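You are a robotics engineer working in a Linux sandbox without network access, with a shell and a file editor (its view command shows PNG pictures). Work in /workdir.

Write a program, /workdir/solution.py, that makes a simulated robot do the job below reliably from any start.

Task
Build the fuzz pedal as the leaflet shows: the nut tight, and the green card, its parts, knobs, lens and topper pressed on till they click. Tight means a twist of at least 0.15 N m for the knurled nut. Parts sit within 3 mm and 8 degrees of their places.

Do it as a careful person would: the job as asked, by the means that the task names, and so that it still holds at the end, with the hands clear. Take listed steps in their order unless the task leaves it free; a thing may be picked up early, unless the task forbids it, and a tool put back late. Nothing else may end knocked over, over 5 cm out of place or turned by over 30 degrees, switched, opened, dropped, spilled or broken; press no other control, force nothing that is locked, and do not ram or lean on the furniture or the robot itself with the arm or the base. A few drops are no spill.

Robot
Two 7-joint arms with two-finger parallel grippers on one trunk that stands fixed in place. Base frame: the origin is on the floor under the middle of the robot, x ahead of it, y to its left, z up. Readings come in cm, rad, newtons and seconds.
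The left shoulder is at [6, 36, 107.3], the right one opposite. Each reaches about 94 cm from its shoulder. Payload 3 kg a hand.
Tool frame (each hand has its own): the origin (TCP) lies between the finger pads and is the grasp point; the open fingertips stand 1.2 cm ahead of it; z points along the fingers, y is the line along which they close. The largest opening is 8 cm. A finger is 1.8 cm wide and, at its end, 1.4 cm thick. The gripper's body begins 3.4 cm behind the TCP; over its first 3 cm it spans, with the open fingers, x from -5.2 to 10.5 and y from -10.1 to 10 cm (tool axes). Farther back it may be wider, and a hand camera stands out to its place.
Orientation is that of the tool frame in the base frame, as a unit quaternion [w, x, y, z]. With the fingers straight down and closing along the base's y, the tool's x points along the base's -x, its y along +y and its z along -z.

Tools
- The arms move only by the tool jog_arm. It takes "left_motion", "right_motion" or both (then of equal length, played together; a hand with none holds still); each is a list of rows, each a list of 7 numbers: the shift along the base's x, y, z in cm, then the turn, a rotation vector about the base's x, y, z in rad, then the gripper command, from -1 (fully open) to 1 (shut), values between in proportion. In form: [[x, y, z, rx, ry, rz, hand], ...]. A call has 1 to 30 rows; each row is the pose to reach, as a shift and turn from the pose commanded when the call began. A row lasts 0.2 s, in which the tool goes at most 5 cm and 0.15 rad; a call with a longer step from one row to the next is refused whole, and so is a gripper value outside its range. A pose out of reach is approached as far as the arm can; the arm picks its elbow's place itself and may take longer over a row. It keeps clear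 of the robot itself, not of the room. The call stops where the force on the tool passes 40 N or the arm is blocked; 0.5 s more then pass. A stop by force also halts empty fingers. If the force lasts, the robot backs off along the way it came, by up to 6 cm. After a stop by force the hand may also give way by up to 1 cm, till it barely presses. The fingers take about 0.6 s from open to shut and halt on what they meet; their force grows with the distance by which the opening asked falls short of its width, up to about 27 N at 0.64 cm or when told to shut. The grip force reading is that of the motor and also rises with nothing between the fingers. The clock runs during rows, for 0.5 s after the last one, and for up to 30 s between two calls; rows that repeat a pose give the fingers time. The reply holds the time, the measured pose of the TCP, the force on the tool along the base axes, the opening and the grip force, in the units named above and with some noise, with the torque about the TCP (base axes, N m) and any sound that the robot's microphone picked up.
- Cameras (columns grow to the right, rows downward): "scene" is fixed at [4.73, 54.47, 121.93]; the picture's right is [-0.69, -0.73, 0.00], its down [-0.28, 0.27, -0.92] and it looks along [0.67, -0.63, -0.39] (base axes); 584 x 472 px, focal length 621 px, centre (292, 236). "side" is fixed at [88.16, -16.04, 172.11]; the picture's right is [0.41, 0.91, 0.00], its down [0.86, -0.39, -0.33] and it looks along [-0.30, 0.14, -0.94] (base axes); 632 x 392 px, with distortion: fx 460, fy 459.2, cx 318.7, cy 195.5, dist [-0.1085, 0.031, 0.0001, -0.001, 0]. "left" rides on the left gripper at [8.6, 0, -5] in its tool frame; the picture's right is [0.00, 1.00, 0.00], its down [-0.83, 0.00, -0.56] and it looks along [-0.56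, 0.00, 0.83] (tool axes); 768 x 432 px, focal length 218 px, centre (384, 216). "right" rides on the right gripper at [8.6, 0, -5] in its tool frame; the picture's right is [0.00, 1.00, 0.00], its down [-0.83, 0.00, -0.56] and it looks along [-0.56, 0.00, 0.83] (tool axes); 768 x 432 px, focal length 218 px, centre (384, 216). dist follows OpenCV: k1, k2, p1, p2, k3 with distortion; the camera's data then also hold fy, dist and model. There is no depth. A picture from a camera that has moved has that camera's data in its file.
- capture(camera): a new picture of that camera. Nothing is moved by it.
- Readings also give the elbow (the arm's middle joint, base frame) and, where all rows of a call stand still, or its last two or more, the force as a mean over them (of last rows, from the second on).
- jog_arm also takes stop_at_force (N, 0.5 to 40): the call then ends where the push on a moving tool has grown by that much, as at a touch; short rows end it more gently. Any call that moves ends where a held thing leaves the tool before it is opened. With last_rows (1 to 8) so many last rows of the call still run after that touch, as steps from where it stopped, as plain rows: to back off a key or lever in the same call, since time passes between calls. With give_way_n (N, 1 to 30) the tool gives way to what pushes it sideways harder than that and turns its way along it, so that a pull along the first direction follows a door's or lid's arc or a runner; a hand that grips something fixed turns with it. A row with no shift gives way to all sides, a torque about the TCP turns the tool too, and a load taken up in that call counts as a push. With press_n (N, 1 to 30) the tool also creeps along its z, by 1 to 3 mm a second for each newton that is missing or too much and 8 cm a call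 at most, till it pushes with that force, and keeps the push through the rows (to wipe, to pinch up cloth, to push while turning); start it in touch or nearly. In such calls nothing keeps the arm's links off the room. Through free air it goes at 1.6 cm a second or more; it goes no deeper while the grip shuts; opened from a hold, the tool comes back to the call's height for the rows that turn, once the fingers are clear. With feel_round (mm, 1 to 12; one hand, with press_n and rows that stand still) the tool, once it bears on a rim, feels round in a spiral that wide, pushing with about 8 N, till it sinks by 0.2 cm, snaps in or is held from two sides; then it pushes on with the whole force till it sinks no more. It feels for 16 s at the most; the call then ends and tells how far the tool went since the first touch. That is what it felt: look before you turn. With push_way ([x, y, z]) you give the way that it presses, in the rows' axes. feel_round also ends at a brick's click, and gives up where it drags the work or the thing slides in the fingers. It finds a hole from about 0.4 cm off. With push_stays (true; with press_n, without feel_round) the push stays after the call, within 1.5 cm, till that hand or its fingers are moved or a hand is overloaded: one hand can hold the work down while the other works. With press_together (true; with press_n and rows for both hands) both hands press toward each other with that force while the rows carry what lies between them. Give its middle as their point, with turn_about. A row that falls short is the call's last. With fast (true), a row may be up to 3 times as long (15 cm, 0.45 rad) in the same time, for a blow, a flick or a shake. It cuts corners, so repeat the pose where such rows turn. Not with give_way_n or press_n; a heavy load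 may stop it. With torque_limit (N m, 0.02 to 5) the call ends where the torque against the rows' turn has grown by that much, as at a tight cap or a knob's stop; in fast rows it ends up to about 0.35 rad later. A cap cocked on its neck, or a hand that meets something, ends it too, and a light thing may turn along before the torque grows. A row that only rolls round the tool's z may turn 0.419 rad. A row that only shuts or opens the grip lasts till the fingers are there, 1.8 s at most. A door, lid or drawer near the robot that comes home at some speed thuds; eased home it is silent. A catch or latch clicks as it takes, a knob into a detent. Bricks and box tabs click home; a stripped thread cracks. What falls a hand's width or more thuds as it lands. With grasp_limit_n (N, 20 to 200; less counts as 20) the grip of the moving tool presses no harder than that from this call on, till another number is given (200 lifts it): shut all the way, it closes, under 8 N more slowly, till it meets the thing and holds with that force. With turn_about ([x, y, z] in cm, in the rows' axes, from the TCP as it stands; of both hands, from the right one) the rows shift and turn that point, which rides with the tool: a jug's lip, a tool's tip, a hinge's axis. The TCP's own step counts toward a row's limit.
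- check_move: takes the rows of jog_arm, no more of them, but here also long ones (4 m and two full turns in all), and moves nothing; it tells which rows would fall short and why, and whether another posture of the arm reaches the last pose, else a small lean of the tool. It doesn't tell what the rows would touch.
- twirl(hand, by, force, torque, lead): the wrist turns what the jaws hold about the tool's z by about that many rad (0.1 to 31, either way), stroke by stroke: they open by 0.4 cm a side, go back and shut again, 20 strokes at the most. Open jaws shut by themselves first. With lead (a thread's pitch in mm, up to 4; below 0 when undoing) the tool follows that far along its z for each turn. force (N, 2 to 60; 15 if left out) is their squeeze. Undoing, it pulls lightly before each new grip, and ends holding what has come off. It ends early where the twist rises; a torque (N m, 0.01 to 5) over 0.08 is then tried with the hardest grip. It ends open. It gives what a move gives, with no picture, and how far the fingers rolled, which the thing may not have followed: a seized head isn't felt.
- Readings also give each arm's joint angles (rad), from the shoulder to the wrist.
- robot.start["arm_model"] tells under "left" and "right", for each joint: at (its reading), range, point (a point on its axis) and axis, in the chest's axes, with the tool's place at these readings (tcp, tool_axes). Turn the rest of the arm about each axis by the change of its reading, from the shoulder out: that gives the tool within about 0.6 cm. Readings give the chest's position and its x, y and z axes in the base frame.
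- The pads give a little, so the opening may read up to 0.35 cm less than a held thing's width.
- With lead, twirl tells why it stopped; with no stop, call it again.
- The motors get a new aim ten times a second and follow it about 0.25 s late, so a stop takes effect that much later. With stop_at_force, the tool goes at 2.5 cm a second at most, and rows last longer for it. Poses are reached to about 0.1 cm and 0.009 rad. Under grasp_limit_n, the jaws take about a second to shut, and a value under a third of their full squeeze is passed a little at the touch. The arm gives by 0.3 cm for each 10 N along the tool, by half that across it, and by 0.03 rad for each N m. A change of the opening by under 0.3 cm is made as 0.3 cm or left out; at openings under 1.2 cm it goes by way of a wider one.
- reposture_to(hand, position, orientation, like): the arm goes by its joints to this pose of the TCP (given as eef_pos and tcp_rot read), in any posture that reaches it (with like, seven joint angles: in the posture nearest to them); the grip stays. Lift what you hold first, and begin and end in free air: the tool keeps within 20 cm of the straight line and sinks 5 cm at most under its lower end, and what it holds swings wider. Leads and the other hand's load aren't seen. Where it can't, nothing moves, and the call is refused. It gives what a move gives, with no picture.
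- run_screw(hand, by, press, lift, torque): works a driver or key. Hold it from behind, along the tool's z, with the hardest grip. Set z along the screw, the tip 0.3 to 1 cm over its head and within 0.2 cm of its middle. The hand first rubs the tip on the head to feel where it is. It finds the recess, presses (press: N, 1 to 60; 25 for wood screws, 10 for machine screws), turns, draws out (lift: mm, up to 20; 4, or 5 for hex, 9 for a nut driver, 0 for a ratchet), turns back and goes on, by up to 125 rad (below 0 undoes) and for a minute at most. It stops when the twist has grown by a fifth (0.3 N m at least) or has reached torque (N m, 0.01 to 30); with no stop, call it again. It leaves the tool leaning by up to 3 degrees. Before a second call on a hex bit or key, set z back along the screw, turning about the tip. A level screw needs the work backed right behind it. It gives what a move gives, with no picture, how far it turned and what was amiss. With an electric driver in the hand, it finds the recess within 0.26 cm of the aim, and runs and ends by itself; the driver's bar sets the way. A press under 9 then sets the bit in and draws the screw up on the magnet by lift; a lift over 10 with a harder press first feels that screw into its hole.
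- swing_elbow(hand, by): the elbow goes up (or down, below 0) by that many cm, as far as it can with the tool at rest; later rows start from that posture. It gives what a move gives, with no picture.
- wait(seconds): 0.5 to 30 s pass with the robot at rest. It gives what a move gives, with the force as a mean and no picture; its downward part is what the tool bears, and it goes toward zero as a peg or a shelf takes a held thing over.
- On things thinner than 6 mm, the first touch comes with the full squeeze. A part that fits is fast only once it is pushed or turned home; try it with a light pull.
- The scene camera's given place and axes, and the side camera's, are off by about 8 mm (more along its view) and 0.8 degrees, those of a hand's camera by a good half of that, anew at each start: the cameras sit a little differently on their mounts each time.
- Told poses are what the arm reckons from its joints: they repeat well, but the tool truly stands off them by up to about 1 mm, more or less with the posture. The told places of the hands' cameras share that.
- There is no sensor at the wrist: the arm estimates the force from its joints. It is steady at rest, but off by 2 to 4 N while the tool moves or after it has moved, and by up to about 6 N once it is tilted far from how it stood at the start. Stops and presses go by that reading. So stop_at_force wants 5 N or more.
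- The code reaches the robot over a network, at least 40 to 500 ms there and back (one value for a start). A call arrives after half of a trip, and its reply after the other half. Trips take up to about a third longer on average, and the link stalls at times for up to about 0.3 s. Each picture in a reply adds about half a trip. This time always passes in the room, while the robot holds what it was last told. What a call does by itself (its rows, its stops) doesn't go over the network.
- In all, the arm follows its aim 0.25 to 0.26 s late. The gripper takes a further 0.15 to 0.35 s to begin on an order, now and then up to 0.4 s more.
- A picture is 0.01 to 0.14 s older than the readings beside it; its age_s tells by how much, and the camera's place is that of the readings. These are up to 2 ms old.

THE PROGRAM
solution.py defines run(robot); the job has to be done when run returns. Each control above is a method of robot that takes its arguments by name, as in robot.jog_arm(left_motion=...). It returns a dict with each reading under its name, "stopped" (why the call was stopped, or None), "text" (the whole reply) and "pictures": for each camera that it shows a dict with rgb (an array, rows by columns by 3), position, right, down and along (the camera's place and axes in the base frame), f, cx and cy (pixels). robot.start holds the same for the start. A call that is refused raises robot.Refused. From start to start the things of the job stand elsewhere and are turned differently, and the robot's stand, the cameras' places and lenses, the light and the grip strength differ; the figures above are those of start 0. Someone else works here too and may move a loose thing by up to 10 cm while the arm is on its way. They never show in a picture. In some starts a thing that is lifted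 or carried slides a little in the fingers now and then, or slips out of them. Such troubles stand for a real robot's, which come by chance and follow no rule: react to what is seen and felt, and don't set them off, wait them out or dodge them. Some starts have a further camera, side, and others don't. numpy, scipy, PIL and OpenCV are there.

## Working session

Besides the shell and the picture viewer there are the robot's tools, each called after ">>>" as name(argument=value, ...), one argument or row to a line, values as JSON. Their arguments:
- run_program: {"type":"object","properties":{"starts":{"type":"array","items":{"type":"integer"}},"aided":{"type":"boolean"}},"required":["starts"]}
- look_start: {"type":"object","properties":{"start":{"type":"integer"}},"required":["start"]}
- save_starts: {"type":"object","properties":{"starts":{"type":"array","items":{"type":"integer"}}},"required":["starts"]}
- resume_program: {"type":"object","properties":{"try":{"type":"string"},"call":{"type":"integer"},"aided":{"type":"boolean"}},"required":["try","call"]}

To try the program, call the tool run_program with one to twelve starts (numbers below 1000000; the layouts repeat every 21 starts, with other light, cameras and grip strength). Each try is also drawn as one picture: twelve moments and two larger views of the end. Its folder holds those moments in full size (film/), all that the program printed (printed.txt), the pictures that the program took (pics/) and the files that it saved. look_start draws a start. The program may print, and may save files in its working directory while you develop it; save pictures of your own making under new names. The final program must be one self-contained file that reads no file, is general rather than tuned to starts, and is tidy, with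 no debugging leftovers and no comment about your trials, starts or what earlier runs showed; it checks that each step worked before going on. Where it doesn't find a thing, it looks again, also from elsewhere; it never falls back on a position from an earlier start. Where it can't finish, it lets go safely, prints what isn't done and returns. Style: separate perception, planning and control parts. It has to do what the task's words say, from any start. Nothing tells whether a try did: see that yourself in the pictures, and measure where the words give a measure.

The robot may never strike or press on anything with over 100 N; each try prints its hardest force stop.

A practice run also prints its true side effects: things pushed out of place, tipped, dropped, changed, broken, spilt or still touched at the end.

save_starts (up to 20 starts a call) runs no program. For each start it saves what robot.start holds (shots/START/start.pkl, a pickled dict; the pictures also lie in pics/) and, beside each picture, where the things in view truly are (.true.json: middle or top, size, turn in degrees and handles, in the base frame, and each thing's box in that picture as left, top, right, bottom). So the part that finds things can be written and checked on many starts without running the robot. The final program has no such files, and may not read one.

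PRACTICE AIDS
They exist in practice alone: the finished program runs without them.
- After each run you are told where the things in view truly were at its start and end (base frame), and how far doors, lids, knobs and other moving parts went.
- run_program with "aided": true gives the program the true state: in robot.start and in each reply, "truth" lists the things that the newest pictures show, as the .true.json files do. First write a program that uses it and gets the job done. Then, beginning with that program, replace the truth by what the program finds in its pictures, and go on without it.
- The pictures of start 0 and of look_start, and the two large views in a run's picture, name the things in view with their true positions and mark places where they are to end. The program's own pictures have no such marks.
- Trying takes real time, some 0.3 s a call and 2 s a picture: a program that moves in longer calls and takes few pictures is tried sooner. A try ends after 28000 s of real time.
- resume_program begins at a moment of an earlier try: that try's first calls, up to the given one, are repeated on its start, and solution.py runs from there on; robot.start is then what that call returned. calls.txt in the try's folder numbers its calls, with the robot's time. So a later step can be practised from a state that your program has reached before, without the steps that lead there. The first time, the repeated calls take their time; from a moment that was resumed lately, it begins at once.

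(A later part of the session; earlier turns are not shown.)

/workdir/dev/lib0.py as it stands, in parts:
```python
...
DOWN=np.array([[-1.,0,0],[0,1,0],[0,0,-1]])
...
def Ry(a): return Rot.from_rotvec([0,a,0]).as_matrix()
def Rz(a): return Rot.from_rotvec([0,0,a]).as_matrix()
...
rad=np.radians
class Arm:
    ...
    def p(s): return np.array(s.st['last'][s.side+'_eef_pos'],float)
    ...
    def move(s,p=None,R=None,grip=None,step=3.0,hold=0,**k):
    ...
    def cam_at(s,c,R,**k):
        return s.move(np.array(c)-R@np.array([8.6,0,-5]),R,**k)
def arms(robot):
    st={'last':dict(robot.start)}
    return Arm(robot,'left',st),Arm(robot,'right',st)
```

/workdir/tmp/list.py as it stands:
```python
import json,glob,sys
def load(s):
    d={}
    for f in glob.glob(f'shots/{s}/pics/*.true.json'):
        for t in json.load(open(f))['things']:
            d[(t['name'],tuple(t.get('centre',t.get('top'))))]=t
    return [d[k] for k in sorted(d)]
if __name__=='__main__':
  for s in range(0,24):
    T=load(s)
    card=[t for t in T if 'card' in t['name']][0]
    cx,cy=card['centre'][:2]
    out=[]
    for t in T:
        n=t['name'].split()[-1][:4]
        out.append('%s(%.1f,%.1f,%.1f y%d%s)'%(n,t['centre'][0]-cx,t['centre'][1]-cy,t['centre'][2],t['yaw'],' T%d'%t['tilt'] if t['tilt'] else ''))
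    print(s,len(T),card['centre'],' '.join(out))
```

```bash
cd /workdir; ls runs/004_start0 runs/004_start0/pics | head -70; cat runs/004_start0/calls.txt | head -10; python3 -c "
import cv2,numpy as np,glob
fs=sorted(glob.glob('runs/004_start0/pics/*right.png')); print(fs)
"
```

```text
runs/004_start0:
calls.txt
film
film.png
pics
printed.txt
solution.py

runs/004_start0/pics:
000_left.json
000_left.png
000_right.json
000_right.png
000_scene.json
000_scene.png
000_side.json
000_side.png
004_right.json
004_right.png
006_right.json
006_right.png
009_right.json
009_right.png
011_right.json
011_right.png
013_right.json
013_right.png
016_right.json
016_right.png
019_right.json
019_right.png
022_right.json
022_right.png
025_right.json
025_right.png
029_right.json
029_right.png
031_right.json
031_right.png
033_right.json
033_right.png
036_right.json
036_right.png
038_right.json
038_right.png
042_left.json
042_left.png
044_left.json
044_left.png
047_left.json
047_left.png
1 1.9 s jog_arm
2 6.2 s jog_arm
3 6.6 s capture
4 9.1 s jog_arm
5 9.4 s capture
6 11.5 s jog_arm
7 11.8 s capture
8 13.5 s jog_arm
9 13.9 s capture
10 16.5 s jog_arm
['runs/004_start0/pics/000_right.png', 'runs/004_start0/pics/004_right.png', 'runs/004_start0/pics/006_right.png', 'runs/004_start0/pics/009_right.png', 'runs/004_start0/pics/011_right.png', 'runs/004_start0/pics/013_right.png', 'runs/004_start0/pics/016_right.png', 'runs/004_start0/pics/019_right.png', 'runs/004_start0/pics/022_right.png', 'runs/004_start0/pics/025_right.png', 'runs/004_start0/pics/029_right.png', 'runs/004_start0/pics/031_right.png', 'runs/004_start0/pics/033_right.png', 'runs/004_start0/pics/036_right.png', 'runs/004_start0/pics/038_right.png']
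```

```bash
cd /workdir; python3 -c "
import cv2,numpy as np,glob
fs=sorted(glob.glob('runs/004_start0/pics/*right.png'))[1:10]
ims=[cv2.rotate(cv2.imread(f),cv2.ROTATE_180)[:,120:650] for f in fs]
cv2.imwrite('tmp/a.png',np.vstack([np.hstack(ims[2::-1]),np.hstack(ims[3:6]),np.hstack(ims[:5:-1])]))
"
```

```text
(no output)
```

View /workdir/tmp/a.png

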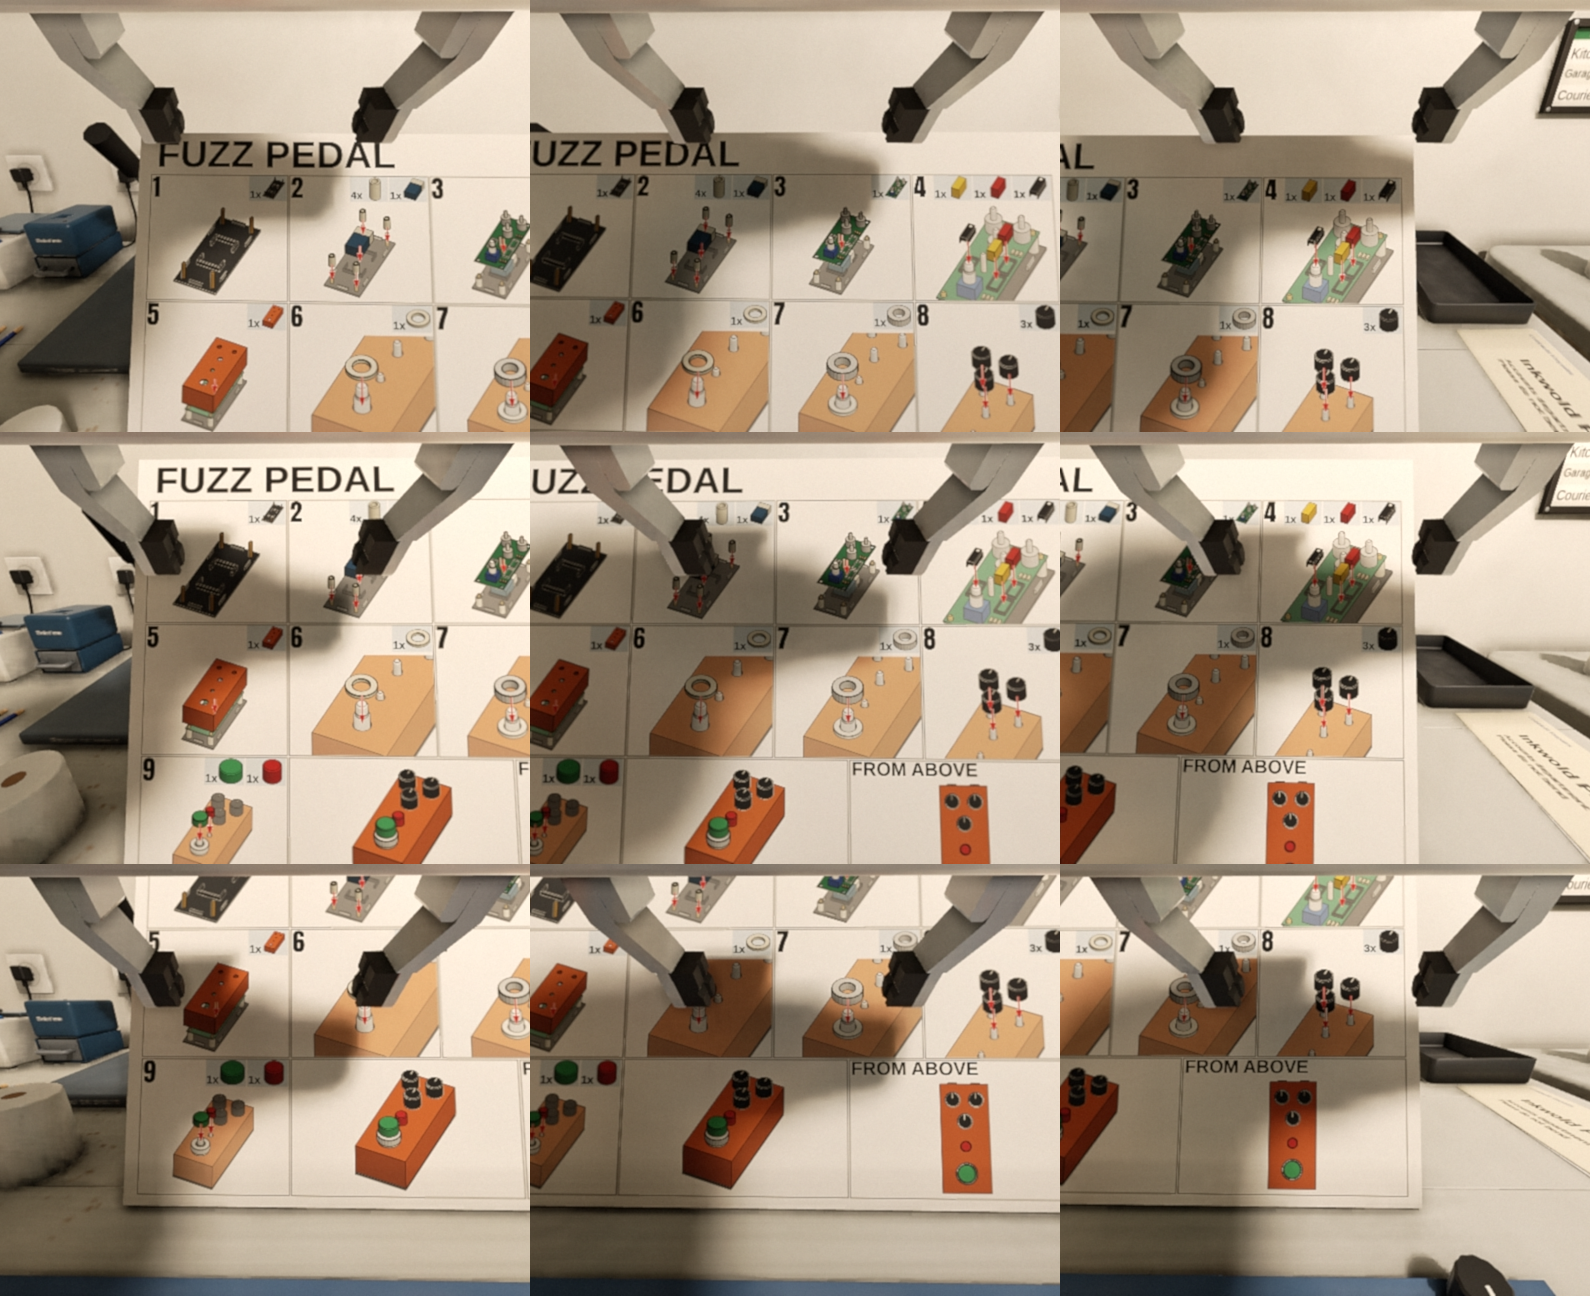

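```bash
cd /workdir; python3 -c "
import cv2,numpy as np,glob
def g(n): return cv2.rotate(cv2.imread(f'runs/004_start0/pics/{n}_right.png'),cv2.ROTATE_180)[:,120:650]
def z(im,x,y,w=150,h=135): return cv2.resize(im[y:y+h,x:x+w],None,fx=4,fy=4,interpolation=cv2.INTER_CUBIC)
a=g('009');b=g('006');c=g('016');d=g('025');e=g('022');f=g('011')
cv2.imwrite('tmp/a.png',np.vstack([np.hstack([z(a,145,170),z(a,285,170),z(b,240,170)]),np.hstack([z(b,380,170),z(b,380,296),z(e,365,195)])]))
fs=['029_right','031_right','036_right','038_right','042_left','044_left']
ims=[cv2.rotate(cv2.imread(f'runs/004_start0/pics/{f}.png'),cv2.ROTATE_180) for f in fs]
cv2.imwrite('tmp/b.png',np.vstack([np.hstack(ims[i*2:i*2+2]) for i in range(3)]))
"
```

```text
(no output)
```

View /workdir/tmp/a.png

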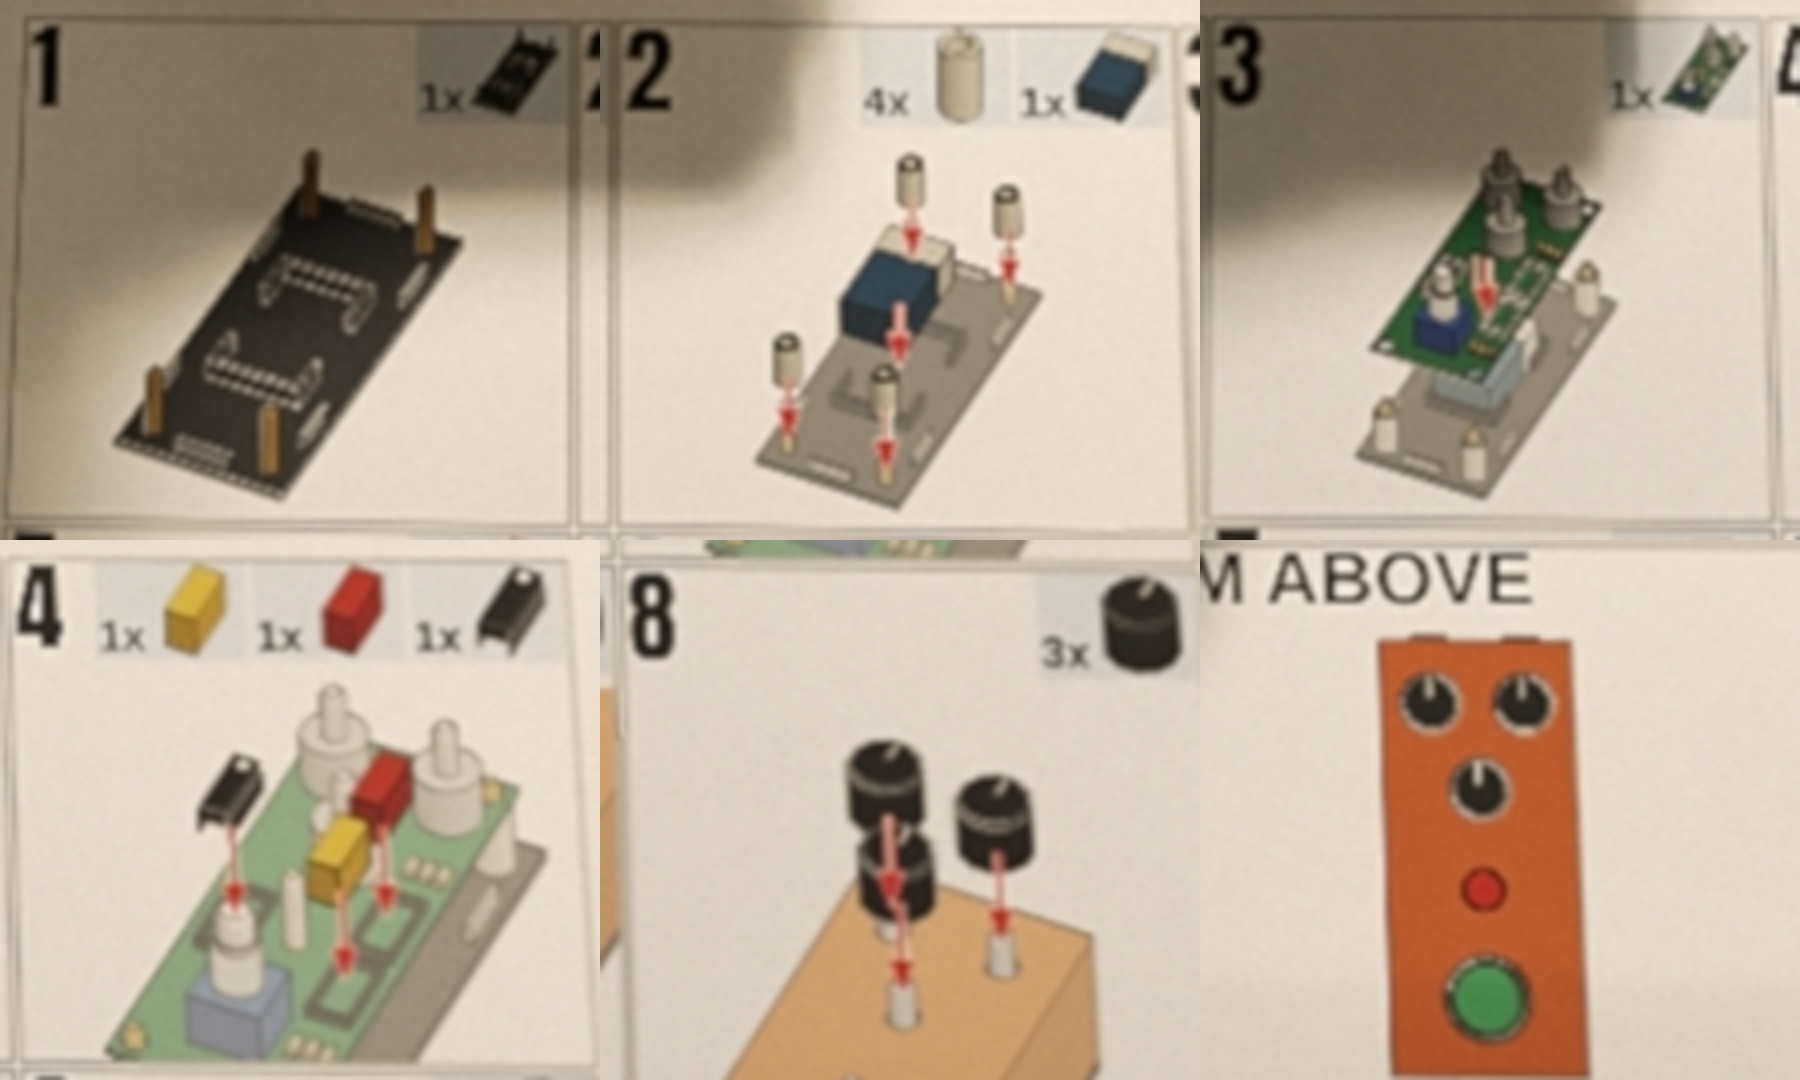

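View /workdir/tmp/b.png

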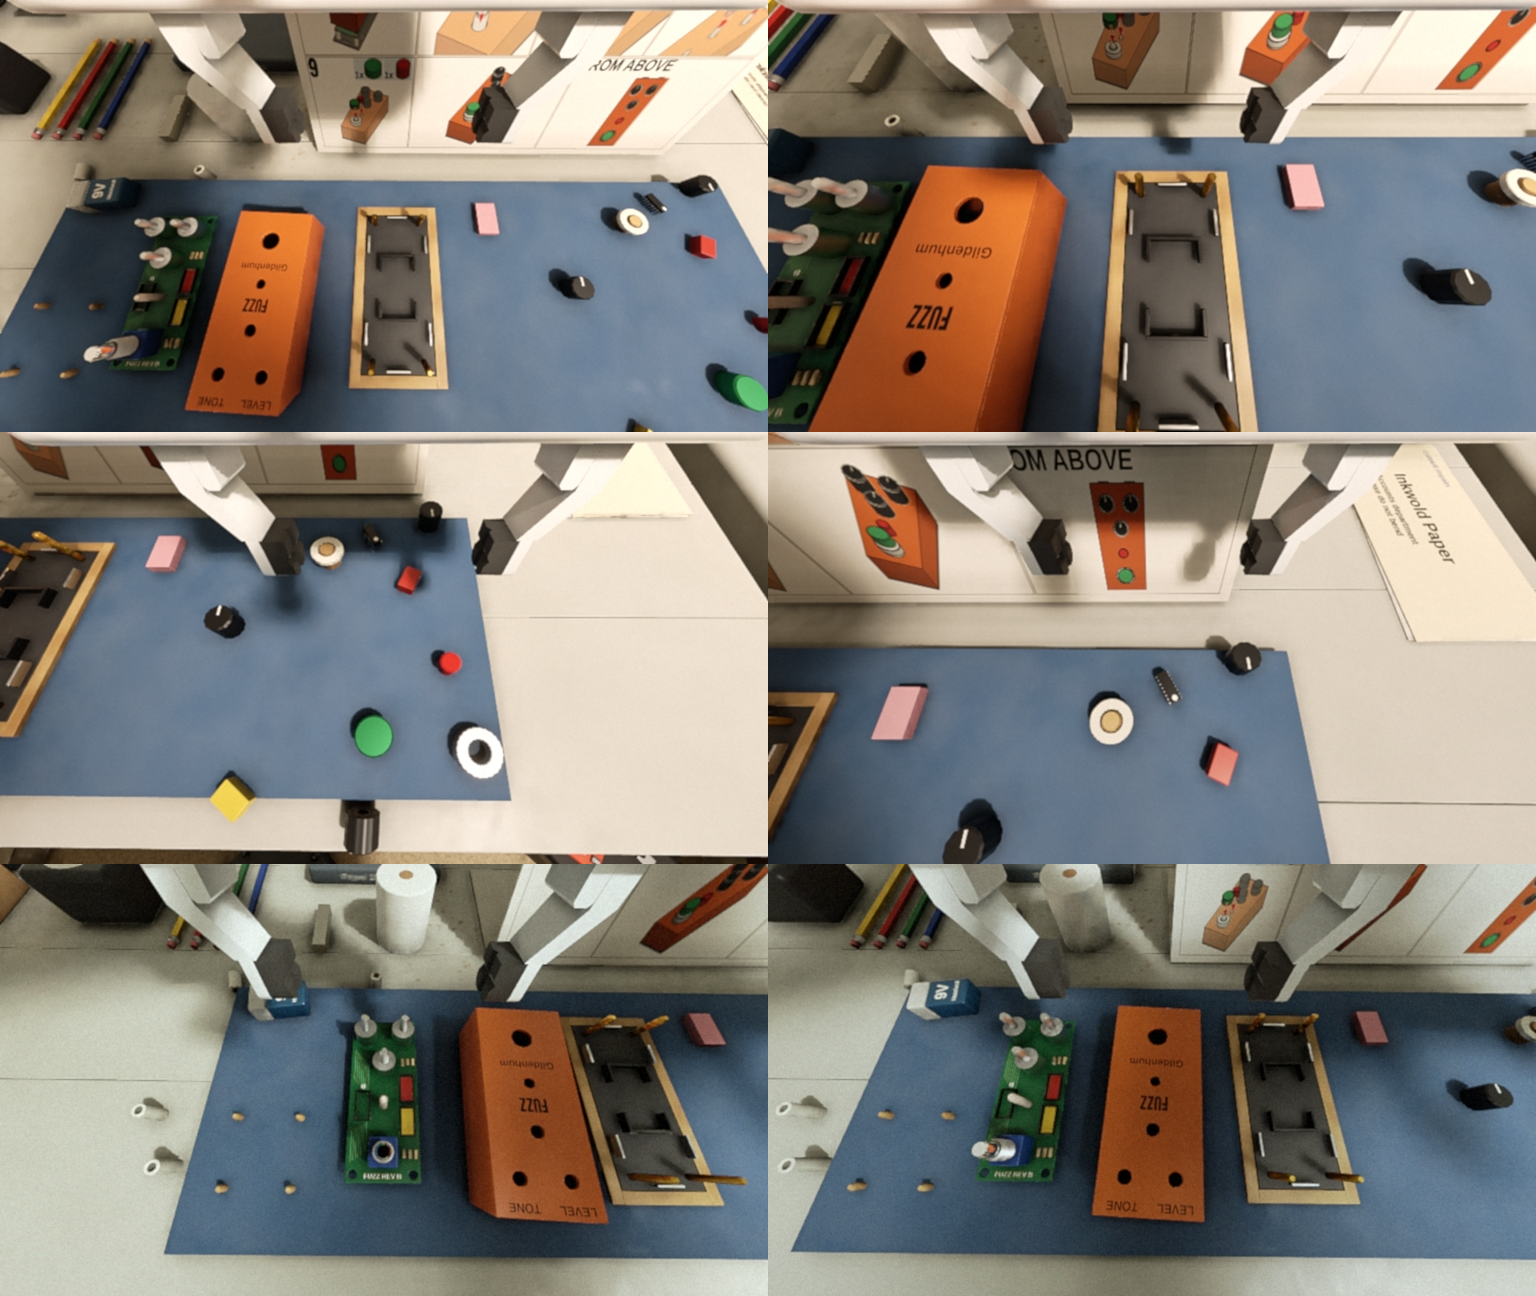

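```bash
cd /workdir
cat > solution.py <<'E'
import sys; sys.path.insert(0,'/workdir/dev')
from lib0 import *
import pickle
def run(robot):
    L,Rr=arms(robot)
    log=[]
    def shot(a,tag):
        r=robot.capture(camera=a.side); p=r['pictures'][a.side]
        log.append((tag,a.side,p,{k:v for k,v in r.items() if k not in('pictures','text')}))
        print(tag,r[a.side+'_eef_pos'],a.p,r[a.side+'_width'])
    Rr.move([50,-45,100])
    c=np.array([64.2,12.2,0])
    for yaw in (0,-30,-60,-90,-120,-150,-180):
        R=Rz(rad(yaw))@DOWN; f=Rz(rad(yaw))@[1,0,0]
        L.move(c+f*3+[0,0,83],R); shot(L,'card')
    for yaw in (-90,0,30,60,90):
        R=Rz(rad(yaw))@DOWN; f=Rz(rad(yaw))@[1,0,0]
        L.move(c+f*3+[0,0,83],R); shot(L,'card')
    L.move(c+[0,0,88],DOWN)
    for dx in (-3,0,3):
        L.cam_at(c+[dx,0,90],Ry(rad(15))@DOWN); shot(L,'cardtop')
    for dx in (-6,-2,2):
        L.cam_at(c+[dx,0,86.3],Ry(rad(-8))@DOWN); shot(L,'cardlow')
    L.move(c+[0,0,92],DOWN)
    L.move([55,30,100])
    c=np.array([64.2,-5.4,0])
    Rr.move(c+[0,0,92],DOWN)
    for yaw in (-90,-45,0,45,90,135):
        R=Rz(rad(yaw))@DOWN; f=Rz(rad(yaw))@[1,0,0]
        Rr.move(c+f*3+[0,0,82],R); shot(Rr,'base')
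    Rr.move(c+[0,0,88],DOWN)
    for dx in (-5,0):
        Rr.cam_at(c+[dx,0,88],Ry(rad(5))@DOWN); shot(Rr,'basetop')
    Rr.move([57,-17,88],DOWN)
    Rr.move([56,-17,81],Ry(rad(10))@DOWN)
    for g in (-1,-0.5,0,0.5,1,-1):
        Rr.move(grip=g,hold=4); shot(Rr,'fingers')
    Rr.move([56,-17,90],DOWN)
    Rr.move([52,-12,100],DOWN)
    L.move([52,16,103],Rz(rad(-90))@Ry(rad(-56))@DOWN); shot(L,'hand')
    Rr.move(grip=1,hold=3); shot(L,'hand')
    Rr.move([52,-10,100],Rz(rad(90))@DOWN); shot(L,'hand')
    Rr.move([52,-10,100],Rz(rad(-90))@DOWN); shot(L,'hand')
    Rr.move(grip=-1,hold=3); shot(L,'hand')
    pickle.dump(log,open('log.pkl','wb'))
E
```

```text
(no output)
```

>>> run_program(
  starts=[0],
)

```text
start 0: the program crashed; ended at 5 s after 3 calls; force stops 0; side effects: none; picture: runs/005_start0/film.png
truly, at the start (base frame, cm): pedal battery middle [72.4, 21.3, 76.9], turned 8.0 degrees; board spacer middle [75.3, 13.0, 75.9], turned -28.0 degrees; board spacer middle [58.9, 27.6, 75.9], turned 53.0 degrees; board spacer middle [75.7, 26.8, 75.5], turned -73.0 degrees; board spacer middle [62.7, 29.9, 75.9], turned -2.0 degrees; pedal cover middle [63.2, 3.1, 77.8], turned 87.0 degrees; switch washer middle [70.0, -28.5, 77.0], turned -90.0 degrees; pedal circuit card middle [64.2, 12.2, 78.8], turned -90.0 degrees; chip middle [72.0, -31.8, 76.4], turned 117.0 degrees; film capacitor middle [67.8, -34.7, 76.4], turned 66.0 degrees; film capacitor middle [53.9, -24.8, 76.4], turned -163.0 degrees; knurled nut middle [56.3, -38.2, 76.4], turned 90.0 degrees; pedal knob middle [73.8, -36.5, 76.7], turned 92.0 degrees; pedal knob middle [64.2, -22.0, 76.7], turned -90.0 degrees; pedal knob middle [52.4, -31.8, 75.9], turned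 -92.0 degrees; lamp lens middle [61.4, -37.0, 76.5], turned -15.0 degrees
truly, at the end (base frame, cm): pedal battery middle [72.4, 21.3, 76.9], turned 8.0 degrees; board spacer middle [75.3, 13.0, 75.9], turned -28.0 degrees; board spacer middle [58.9, 27.6, 75.9], turned 53.0 degrees; board spacer middle [75.7, 26.8, 75.5], turned -73.0 degrees; board spacer middle [62.7, 29.9, 75.9], turned -2.0 degrees; pedal cover middle [63.2, 3.1, 77.8], turned 87.0 degrees; switch washer middle [70.0, -28.5, 77.0], turned -90.0 degrees; pedal circuit card middle [64.2, 12.2, 78.8], turned -90.0 degrees; chip middle [72.0, -31.8, 76.4], turned 117.0 degrees; film capacitor middle [67.8, -34.7, 76.4], turned 66.0 degrees; film capacitor middle [53.9, -24.8, 76.4], turned -163.0 degrees; knurled nut middle [56.3, -38.2, 76.4], turned 90.0 degrees; pedal knob middle [73.8, -36.5, 76.7], turned 92.0 degrees; pedal knob middle [64.2, -22.0, 76.7], turned -90.0 degrees; pedal knob middle [52.4, -31.8, 75.9], turned -92.0 degrees; lamp lens middle [61.4, -37.0, 76.5], turned -15.0 degrees
Traceback (most recent call last):
  File "solution.py", line 15, in run
    L.move(c+f*3+[0,0,83],R); shot(L,'card')
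                              ~~~~^^^^^^^^^^
  File "solution.py", line 10, in shot
    print(tag,r[a.side+'_eef_pos'],a.p,r[a.side+'_width'])
              ~^^^^^^^^^^^^^^^^^^^
KeyError: 'left_eef_pos'
```

```bash
cd /workdir; python3 - <<'E'
s=open('solution.py').read()
s=s.replace("{k:v for k,v in r.items() if k not in('pictures','text')}","{k:v for k,v in a.st['last'].items() if k not in('pictures','text')}")
s=s.replace("print(tag,r[a.side+'_eef_pos'],a.p,r[a.side+'_width'])","print(tag,a.p,p['position']-(a.p+a.R@[8.6,0,-5]),a.w,list(r) if len(log)==1 else '')")
open('solution.py','w').write(s)
E
```

```text
(no output)
```

>>> run_program(
  starts=[0],
  aided=true,
)

```text
start 0: the program ran to its end; ended at 122 s after 84 calls; force stops 0; side effects: none; picture: runs/006_start0/film.png
truly, at the start (base frame, cm): pedal battery middle [72.4, 21.3, 76.9], turned 8.0 degrees; board spacer middle [75.3, 13.0, 75.9], turned -28.0 degrees; board spacer middle [58.9, 27.6, 75.9], turned 53.0 degrees; board spacer middle [75.7, 26.8, 75.5], turned -73.0 degrees; board spacer middle [62.7, 29.9, 75.9], turned -2.0 degrees; pedal cover middle [63.2, 3.1, 77.8], turned 87.0 degrees; switch washer middle [70.0, -28.5, 77.0], turned -90.0 degrees; pedal circuit card middle [64.2, 12.2, 78.8], turned -90.0 degrees; chip middle [72.0, -31.8, 76.4], turned 117.0 degrees; film capacitor middle [67.8, -34.7, 76.4], turned 66.0 degrees; film capacitor middle [53.9, -24.8, 76.4], turned -163.0 degrees; knurled nut middle [56.3, -38.2, 76.4], turned 90.0 degrees; pedal knob middle [73.8, -36.5, 76.7], turned 92.0 degrees; pedal knob middle [64.2, -22.0, 76.7], turned -90.0 degrees; pedal knob middle [52.4, -31.8, 75.9], turned -92.0 degrees; lamp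 lens middle [61.4, -37.0, 76.5], turned -15.0 degrees
truly, at the end (base frame, cm): pedal battery middle [72.4, 21.3, 76.9], turned 8.0 degrees; board spacer middle [75.3, 13.0, 75.9], turned -28.0 degrees; board spacer middle [58.9, 27.6, 75.9], turned 53.0 degrees; board spacer middle [75.7, 26.8, 75.5], turned -73.0 degrees; board spacer middle [62.7, 29.9, 75.9], turned -2.0 degrees; pedal cover middle [63.2, 3.1, 77.8], turned 87.0 degrees; switch washer middle [70.0, -28.5, 77.0], turned -90.0 degrees; pedal circuit card middle [64.2, 12.2, 78.8], turned -90.0 degrees; chip middle [72.0, -31.8, 76.4], turned 117.0 degrees; film capacitor middle [67.8, -34.7, 76.4], turned 66.0 degrees; film capacitor middle [53.9, -24.8, 76.4], turned -163.0 degrees; knurled nut middle [56.3, -38.2, 76.4], turned 90.0 degrees; pedal knob middle [73.8, -36.5, 76.7], turned 92.0 degrees; pedal knob middle [64.2, -22.0, 76.7], turned -90.0 degrees; pedal knob middle [52.4, -31.8, 75.9], turned -92.0 degrees; lamp lens middle [61.4, -37.0, 76.5], turned -15.0 degrees
d', 'text', 'taken', 'truth', 'pictures']
card [66.77 10.69 82.89] [-0.03721989 -0.04558313  0.07105579] 8.0 
card [65.73  9.61 83.03] [ 0.00981079 -0.02792771  0.12      ] 8.0 
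card [64.16  9.24 83.04] [ 0.01451168 -0.00990237  0.05995119] 8.0 
card [62.72  9.55 82.91] [-0.00431576 -0.00625749  0.11799674] 8.0 
card [61.63 10.65 83.04] [0.01779189 0.01891339 0.13222214] 8.0 
card [61.2  12.34 83.03] [ 0.05 -0.01  0.11] 8.0 
card [64.12  9.14 83.  ] [0.07149779 0.01141119 0.08352386] 8.0 
card [67.22 12.23 82.96] [ 0.01976786 -0.0415946   0.08735296] 8.0 
card [66.87 13.65 82.95] [ 0.03013447 -0.07075871  0.09887048] 8.0 
card [65.68 14.83 83.03] [-0.01248472 -0.04370842  0.09787026] 8.0 
card [64.23 15.25 83.04] [-0.0298706 -0.064193   0.0856776] 8.0 
cardtop [68.29 12.16 83.04] [-0.05487186  0.04438925 -0.00294709] 8.0 
cardtop [71.13 12.33 82.8 ] [ 0.01910056 -0.03999252  0.14084188] 8.0 
cardtop [74.23 12.19 82.99] [-0.0148762  -0.04515969  0.10723909] 8.0 
cardlow [67.42 12.2  82.52] [ 0.02373148 -0.05183736  0.10942373] 8.0 
cardlow [71.41 12.18 82.55] [-0.04889397 -0.05316976  0.04436601] 8.0 
cardlow [75.47 12.2  82.55] [-0.03834751 -0.05611144  0.08907232] 8.0 
base [64.13 -8.38 81.99] [ 0.03018383 -0.0299856   0.0599856 ] 8.0 
base [66.36 -7.49 82.08] [ 0.01195261 -0.03487151 -0.11657454] 8.0 
base [67.14 -5.48 81.91] [0.0599528  0.00719953 0.0101416 ] 8.0 
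base [66.35 -3.25 82.04] [ 0.03420091 -0.02668148 -0.00131844] 8.0 
base [64.22 -2.4  82.02] [ 0.04443996 -0.03714511 -0.00206236] 8.0 
base [62.05 -3.26 81.96] [ 0.06695513 -0.04545171  0.05660665] 8.0 
basetop [67.31 -5.37 82.33] [ 0.04708475 -0.04749128  0.01329906] 8.0 
basetop [72.34 -5.43 82.14] [0.04258632 0.03238811 0.08476037] 8.0 
fingers [ 56.01 -16.98  81.01] [0.04004866 0.02920761 0.02963266] 8.0 
fingers [ 56.04 -16.96  80.97] [0.01004866 0.01920761 0.01963266] 6.01 
fingers [ 56.04 -16.96  80.97] [0.01004866 0.00920761 0.01963266] 4.0 
fingers [ 56.04 -16.96  80.97] [0.01004866 0.01920761 0.01963266] 2.0 
fingers [ 56.04 -16.96  80.97] [0.01004866 0.00920761 0.01963266] 0.0 
fingers [ 56.04 -16.96  80.97] [0.01004866 0.01920761 0.01963266] 8.0 
hand [ 51.96  16.02 103.06] [0.0610963  0.03523442 0.09249172] 8.0 
hand [ 52.    16.02 103.05] [0.03510535 0.02163671 0.07411703] 8.0 
hand [ 52.    16.02 103.05] [0.02510535 0.02163671 0.07411703] 8.0 
hand [ 52.    16.03 103.05] [0.02510535 0.01163671 0.07411703] 8.0 
hand [ 52.    16.02 103.05] [0.02510535 0.02163671 0.07411703] 8.0
```

```bash
cd /workdir; python3 -c "
import cv2,numpy as np,pickle
log=pickle.load(open('runs/006_start0/log.pkl','rb'))
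def im(i): return cv2.rotate(log[i][2]['rgb'][:,:,::-1].copy(),cv2.ROTATE_180)
for i,l in enumerate(log): print(i,l[0],end='; ')
ims=[cv2.resize(im(i)[:,184:584],None,fx=1.5,fy=1.5,interpolation=cv2.INTER_CUBIC) for i in (0,3,6,11,13,16)]
cv2.imwrite('tmp/a.png',np.vstack([np.hstack(ims[:3]),np.hstack(ims[3:])]))
n=len(log)
ims=[im(i) for i in (n-5,n-3,n-2,n-6)]
cv2.imwrite('tmp/b.png',np.vstack([np.hstack(ims[:2]),np.hstack(ims[2:])]))
"
```

```text
0 card; 1 card; 2 card; 3 card; 4 card; 5 card; 6 card; 7 card; 8 card; 9 card; 10 card; 11 card; 12 cardtop; 13 cardtop; 14 cardtop; 15 cardlow; 16 cardlow; 17 cardlow; 18 base; 19 base; 20 base; 21 base; 22 base; 23 base; 24 basetop; 25 basetop; 26 fingers; 27 fingers; 28 fingers; 29 fingers; 30 fingers; 31 fingers; 32 hand; 33 hand; 34 hand; 35 hand; 36 hand; 
```

View /workdir/tmp/a.png

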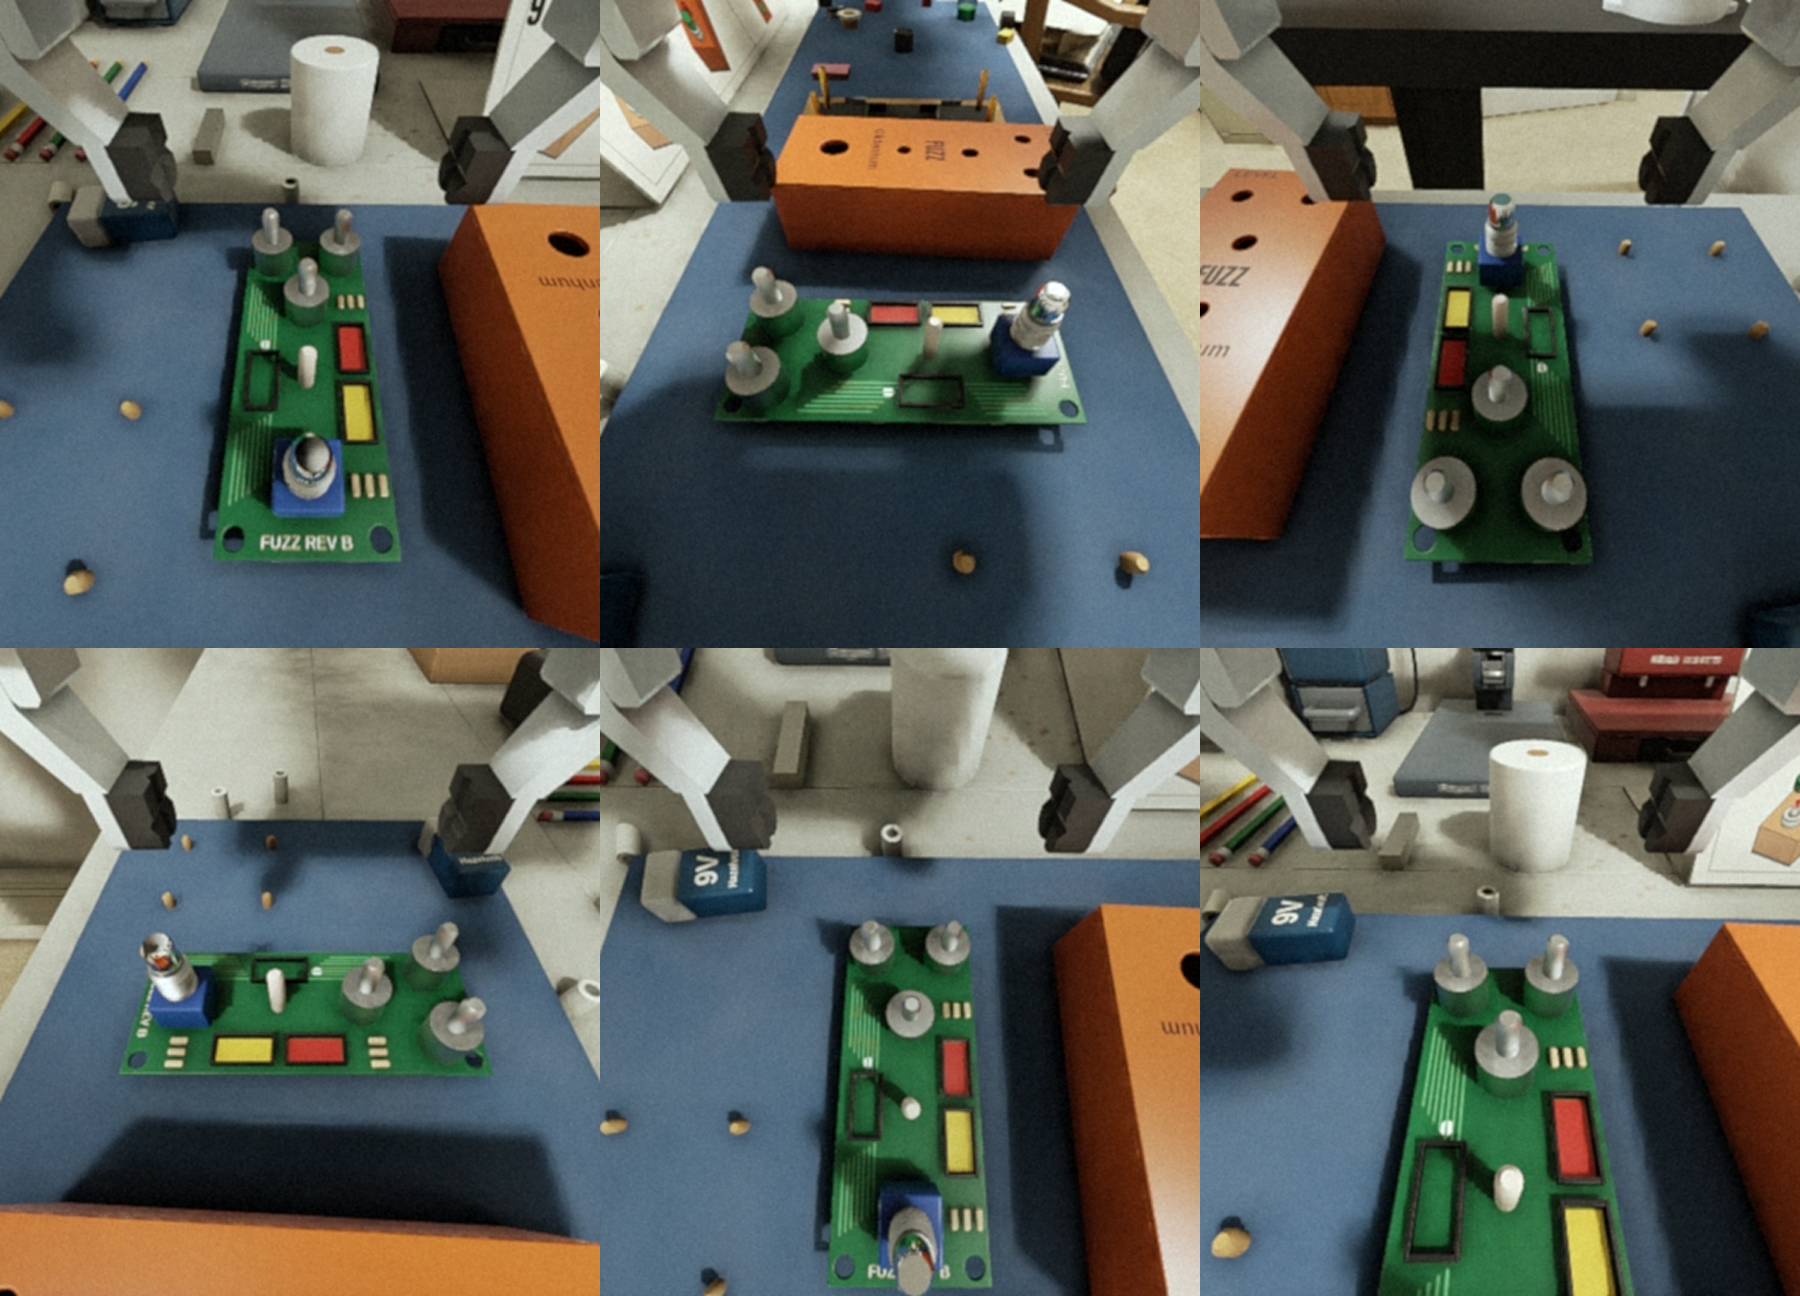

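View /workdir/tmp/b.png

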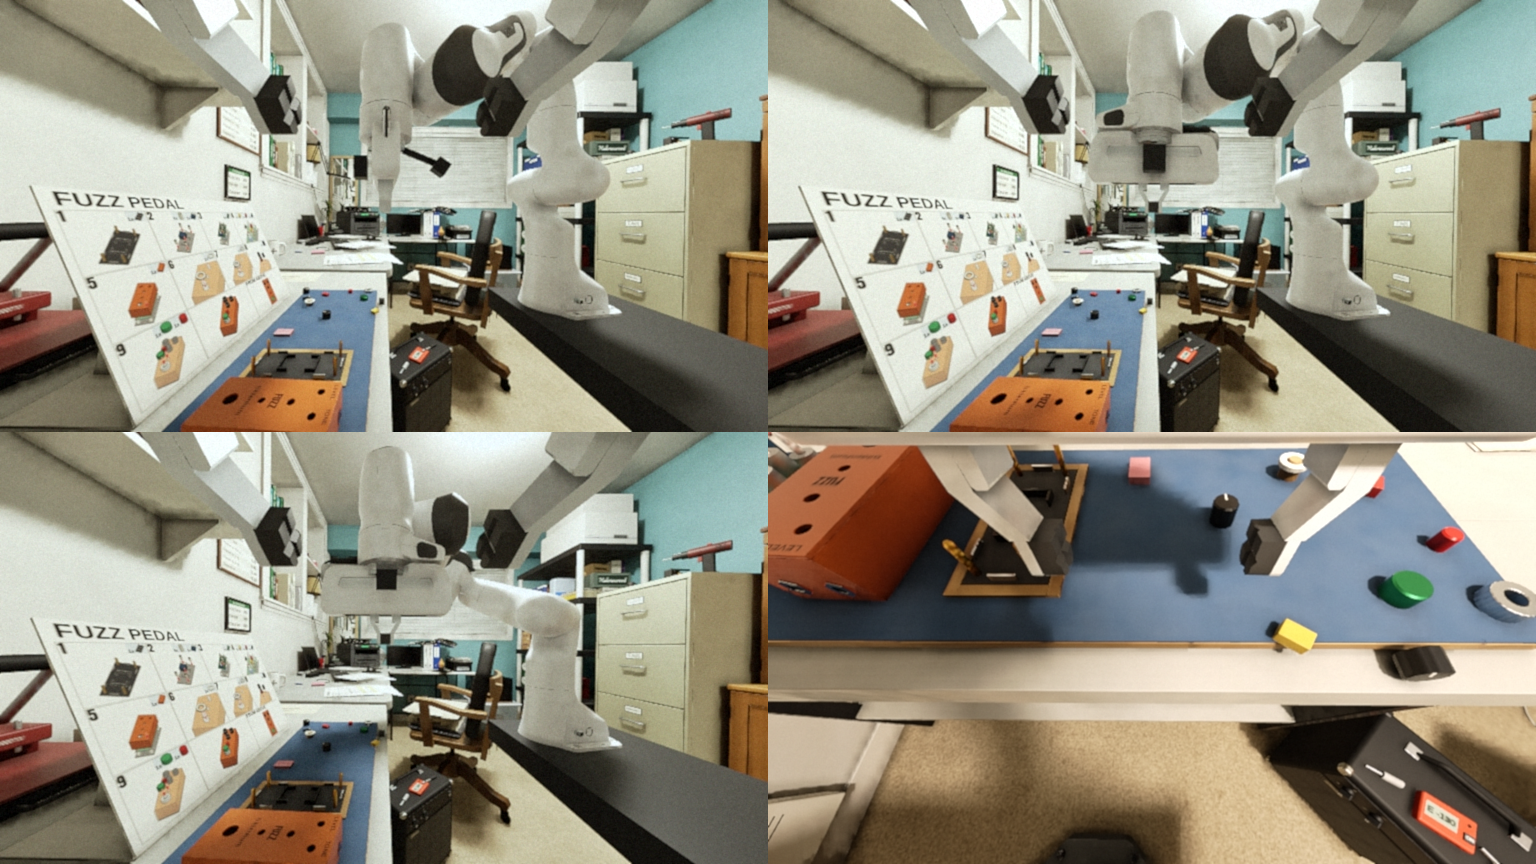

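```bash
cd /workdir; cat > dev/ba.py <<'E'
import cv2,numpy as np,pickle,itertools
from scipy.optimize import least_squares
from scipy.spatial.transform import Rotation as Rot
def camof(p,off=np.zeros(6)):
    R=np.column_stack([p['right'],p['down'],p['along']]); u,_,vt=np.linalg.svd(R); R=u@vt
    return p['position']+R@off[:3], R@Rot.from_rotvec(off[3:6]).as_matrix()
def proj(p,X,off=np.zeros(6)):
    c,R=camof(p,off); q=(np.asarray(X,float)-c)@R
    return q[...,:2]/q[...,2:]*p['f']+[p['cx']-0.5,p['cy']-0.5]
def rays(p,uv,off=np.zeros(6)):
    c,R=camof(p,off); uv=np.asarray(uv,float)
    d=np.concatenate([(uv-[p['cx']-0.5,p['cy']-0.5])/p['f'],np.ones(uv.shape[:-1]+(1,))],-1)@R.T
    return c,d/np.linalg.norm(d,axis=-1,keepdims=True)
def ortho(p,off,z,x0,x1,y0,y1,s):
    xs=np.arange(x1,x0,-1/s); ys=np.arange(y1,y0,-1/s)
    X=np.stack([*np.meshgrid(xs,ys,indexing='ij'),np.full((len(xs),len(ys)),z)],-1)
    uv=proj(p,X,off).astype(np.float32); c,R=camof(p,off)
    uv[((X-c)@R)[...,2]<0.5]=-9
    return cv2.remap(p['rgb'],uv[...,0],uv[...,1],cv2.INTER_CUBIC),X,uv
def calib(P,zs,box,off=None):
    off=np.zeros(6) if off is None else off
    for it in range(3):
        M=[]
        for z in zs:
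            O=[ortho(p,off,z,*box,25) for p in P]
            G=[cv2.GaussianBlur(o[0].astype(np.float32),(0,0),1.0) for o in O]
            for i,j in itertools.combinations(range(len(P)),2):
                g=cv2.cvtColor(G[i],cv2.COLOR_RGB2GRAY)
                uv=O[i][2]; m=((uv[...,0]>20)&(uv[...,0]<748)&(uv[...,1]>20)&(uv[...,1]<285)).astype(np.uint8)
                pts=cv2.goodFeaturesToTrack(g,25,0.08,12,mask=m,blockSize=7)
                if pts is None: continue
                for u,v in pts[:,0].astype(int):
                    h=11;S=h+(22 if it==0 else 5)
                    if min(u,v)<S or v+S>=g.shape[0] or u+S>=g.shape[1]: continue
                    r=cv2.matchTemplate(G[j][v-S:v+S+1,u-S:u+S+1],G[i][v-h:v+h+1,u-h:u+h+1],cv2.TM_CCOEFF_NORMED)
                    b,a=np.unravel_index(r.argmax(),r.shape)
                    if r[b,a]<0.93 or min(a,b)==0 or max(a,b)==len(r)-1: continue
                    da=0.5*(r[b,a-1]-r[b,a+1])/(r[b,a-1]-2*r[b,a]+r[b,a+1]); db=0.5*(r[b-1,a]-r[b+1,a])/(r[b-1,a]-2*r[b,a]+r[b+1,a])
                    Xj=O[j][1][v,u]-np.array([b+db-(S-h),a+da-(S-h),0])/25
                    w=proj(P[j],Xj,off)
                    if w[1]>285 or w[1]<8: continue
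                    M.append((i,j,*uv[v,u],*w))
        M=np.array(M); I=M[:,0].astype(int);J=M[:,1].astype(int)
        def res(o):
            A=np.zeros((len(M),3));B=A.copy();CA=A.copy();CB=A.copy()
            for k,p in enumerate(P):
                CA[I==k],A[I==k]=rays(p,M[I==k,2:4],o); CB[J==k],B[J==k]=rays(p,M[J==k,4:6],o)
            n=np.cross(A,B); n/=np.linalg.norm(n,axis=1,keepdims=True)
            return ((CA-CB)*n).sum(1)
        s=least_squares(res,off,loss='cauchy',f_scale=0.03 if it else 0.08); off=s.x
        print(len(M),off[:3].round(3),np.degrees(off[3:]).round(3),np.median(abs(s.fun)).round(4))
    return off
if __name__=='__main__':
    log=pickle.load(open('runs/006_start0/log.pkl','rb'))
    oL=calib([l[2] for l in log[:18]],[77.05,76,79.7],(54,74,-2,26))
    oR=calib([l[2] for l in log[18:26]],[76.2,79.7],(54,74,-16,8))
    pickle.dump((oL,oR),open('tmp/off006.pkl','wb'))
E
time python3 dev/ba.py; python3 -c "
import cv2,numpy as np,pickle
log=pickle.load(open('runs/006_start0/log.pkl','rb'))
def im(i): return cv2.rotate(log[i][2]['rgb'][:,:,::-1].copy(),cv2.ROTATE_180)
ims=[cv2.resize(im(i)[90:220,310:460],None,fx=6,fy=6,interpolation=cv2.INTER_CUBIC) for i in (33,36)]
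cv2.imwrite('tmp/a.png',np.hstack(ims))
"; python3 -c "import torch" ; pip list 2>/dev/null
```

```text
1721 [ 0.246 -0.332  0.277] [ 0.294 -0.241 -0.638] 0.0176
1031 [ 0.249 -0.357  0.287] [ 0.213 -0.247 -0.64 ] 0.0182
1056 [ 0.246 -0.352  0.289] [ 0.23  -0.237 -0.627] 0.0187
153 [ 0.028 -0.179 -0.094] [ 0.12   0.79  -0.502] 0.0202
106 [ 0.031 -0.17  -0.042] [ 0.153  0.817 -0.596] 0.0169
99 [ 0.042 -0.137 -0.096] [ 0.156  0.773 -0.587] 0.0159
real	0m38.965s
user	0m38.652s
sys	0m1.576s
Traceback (most recent call last):
  File "<string>", line 1, in <module>
    import torch
ModuleNotFoundError: No module named 'torch'
```

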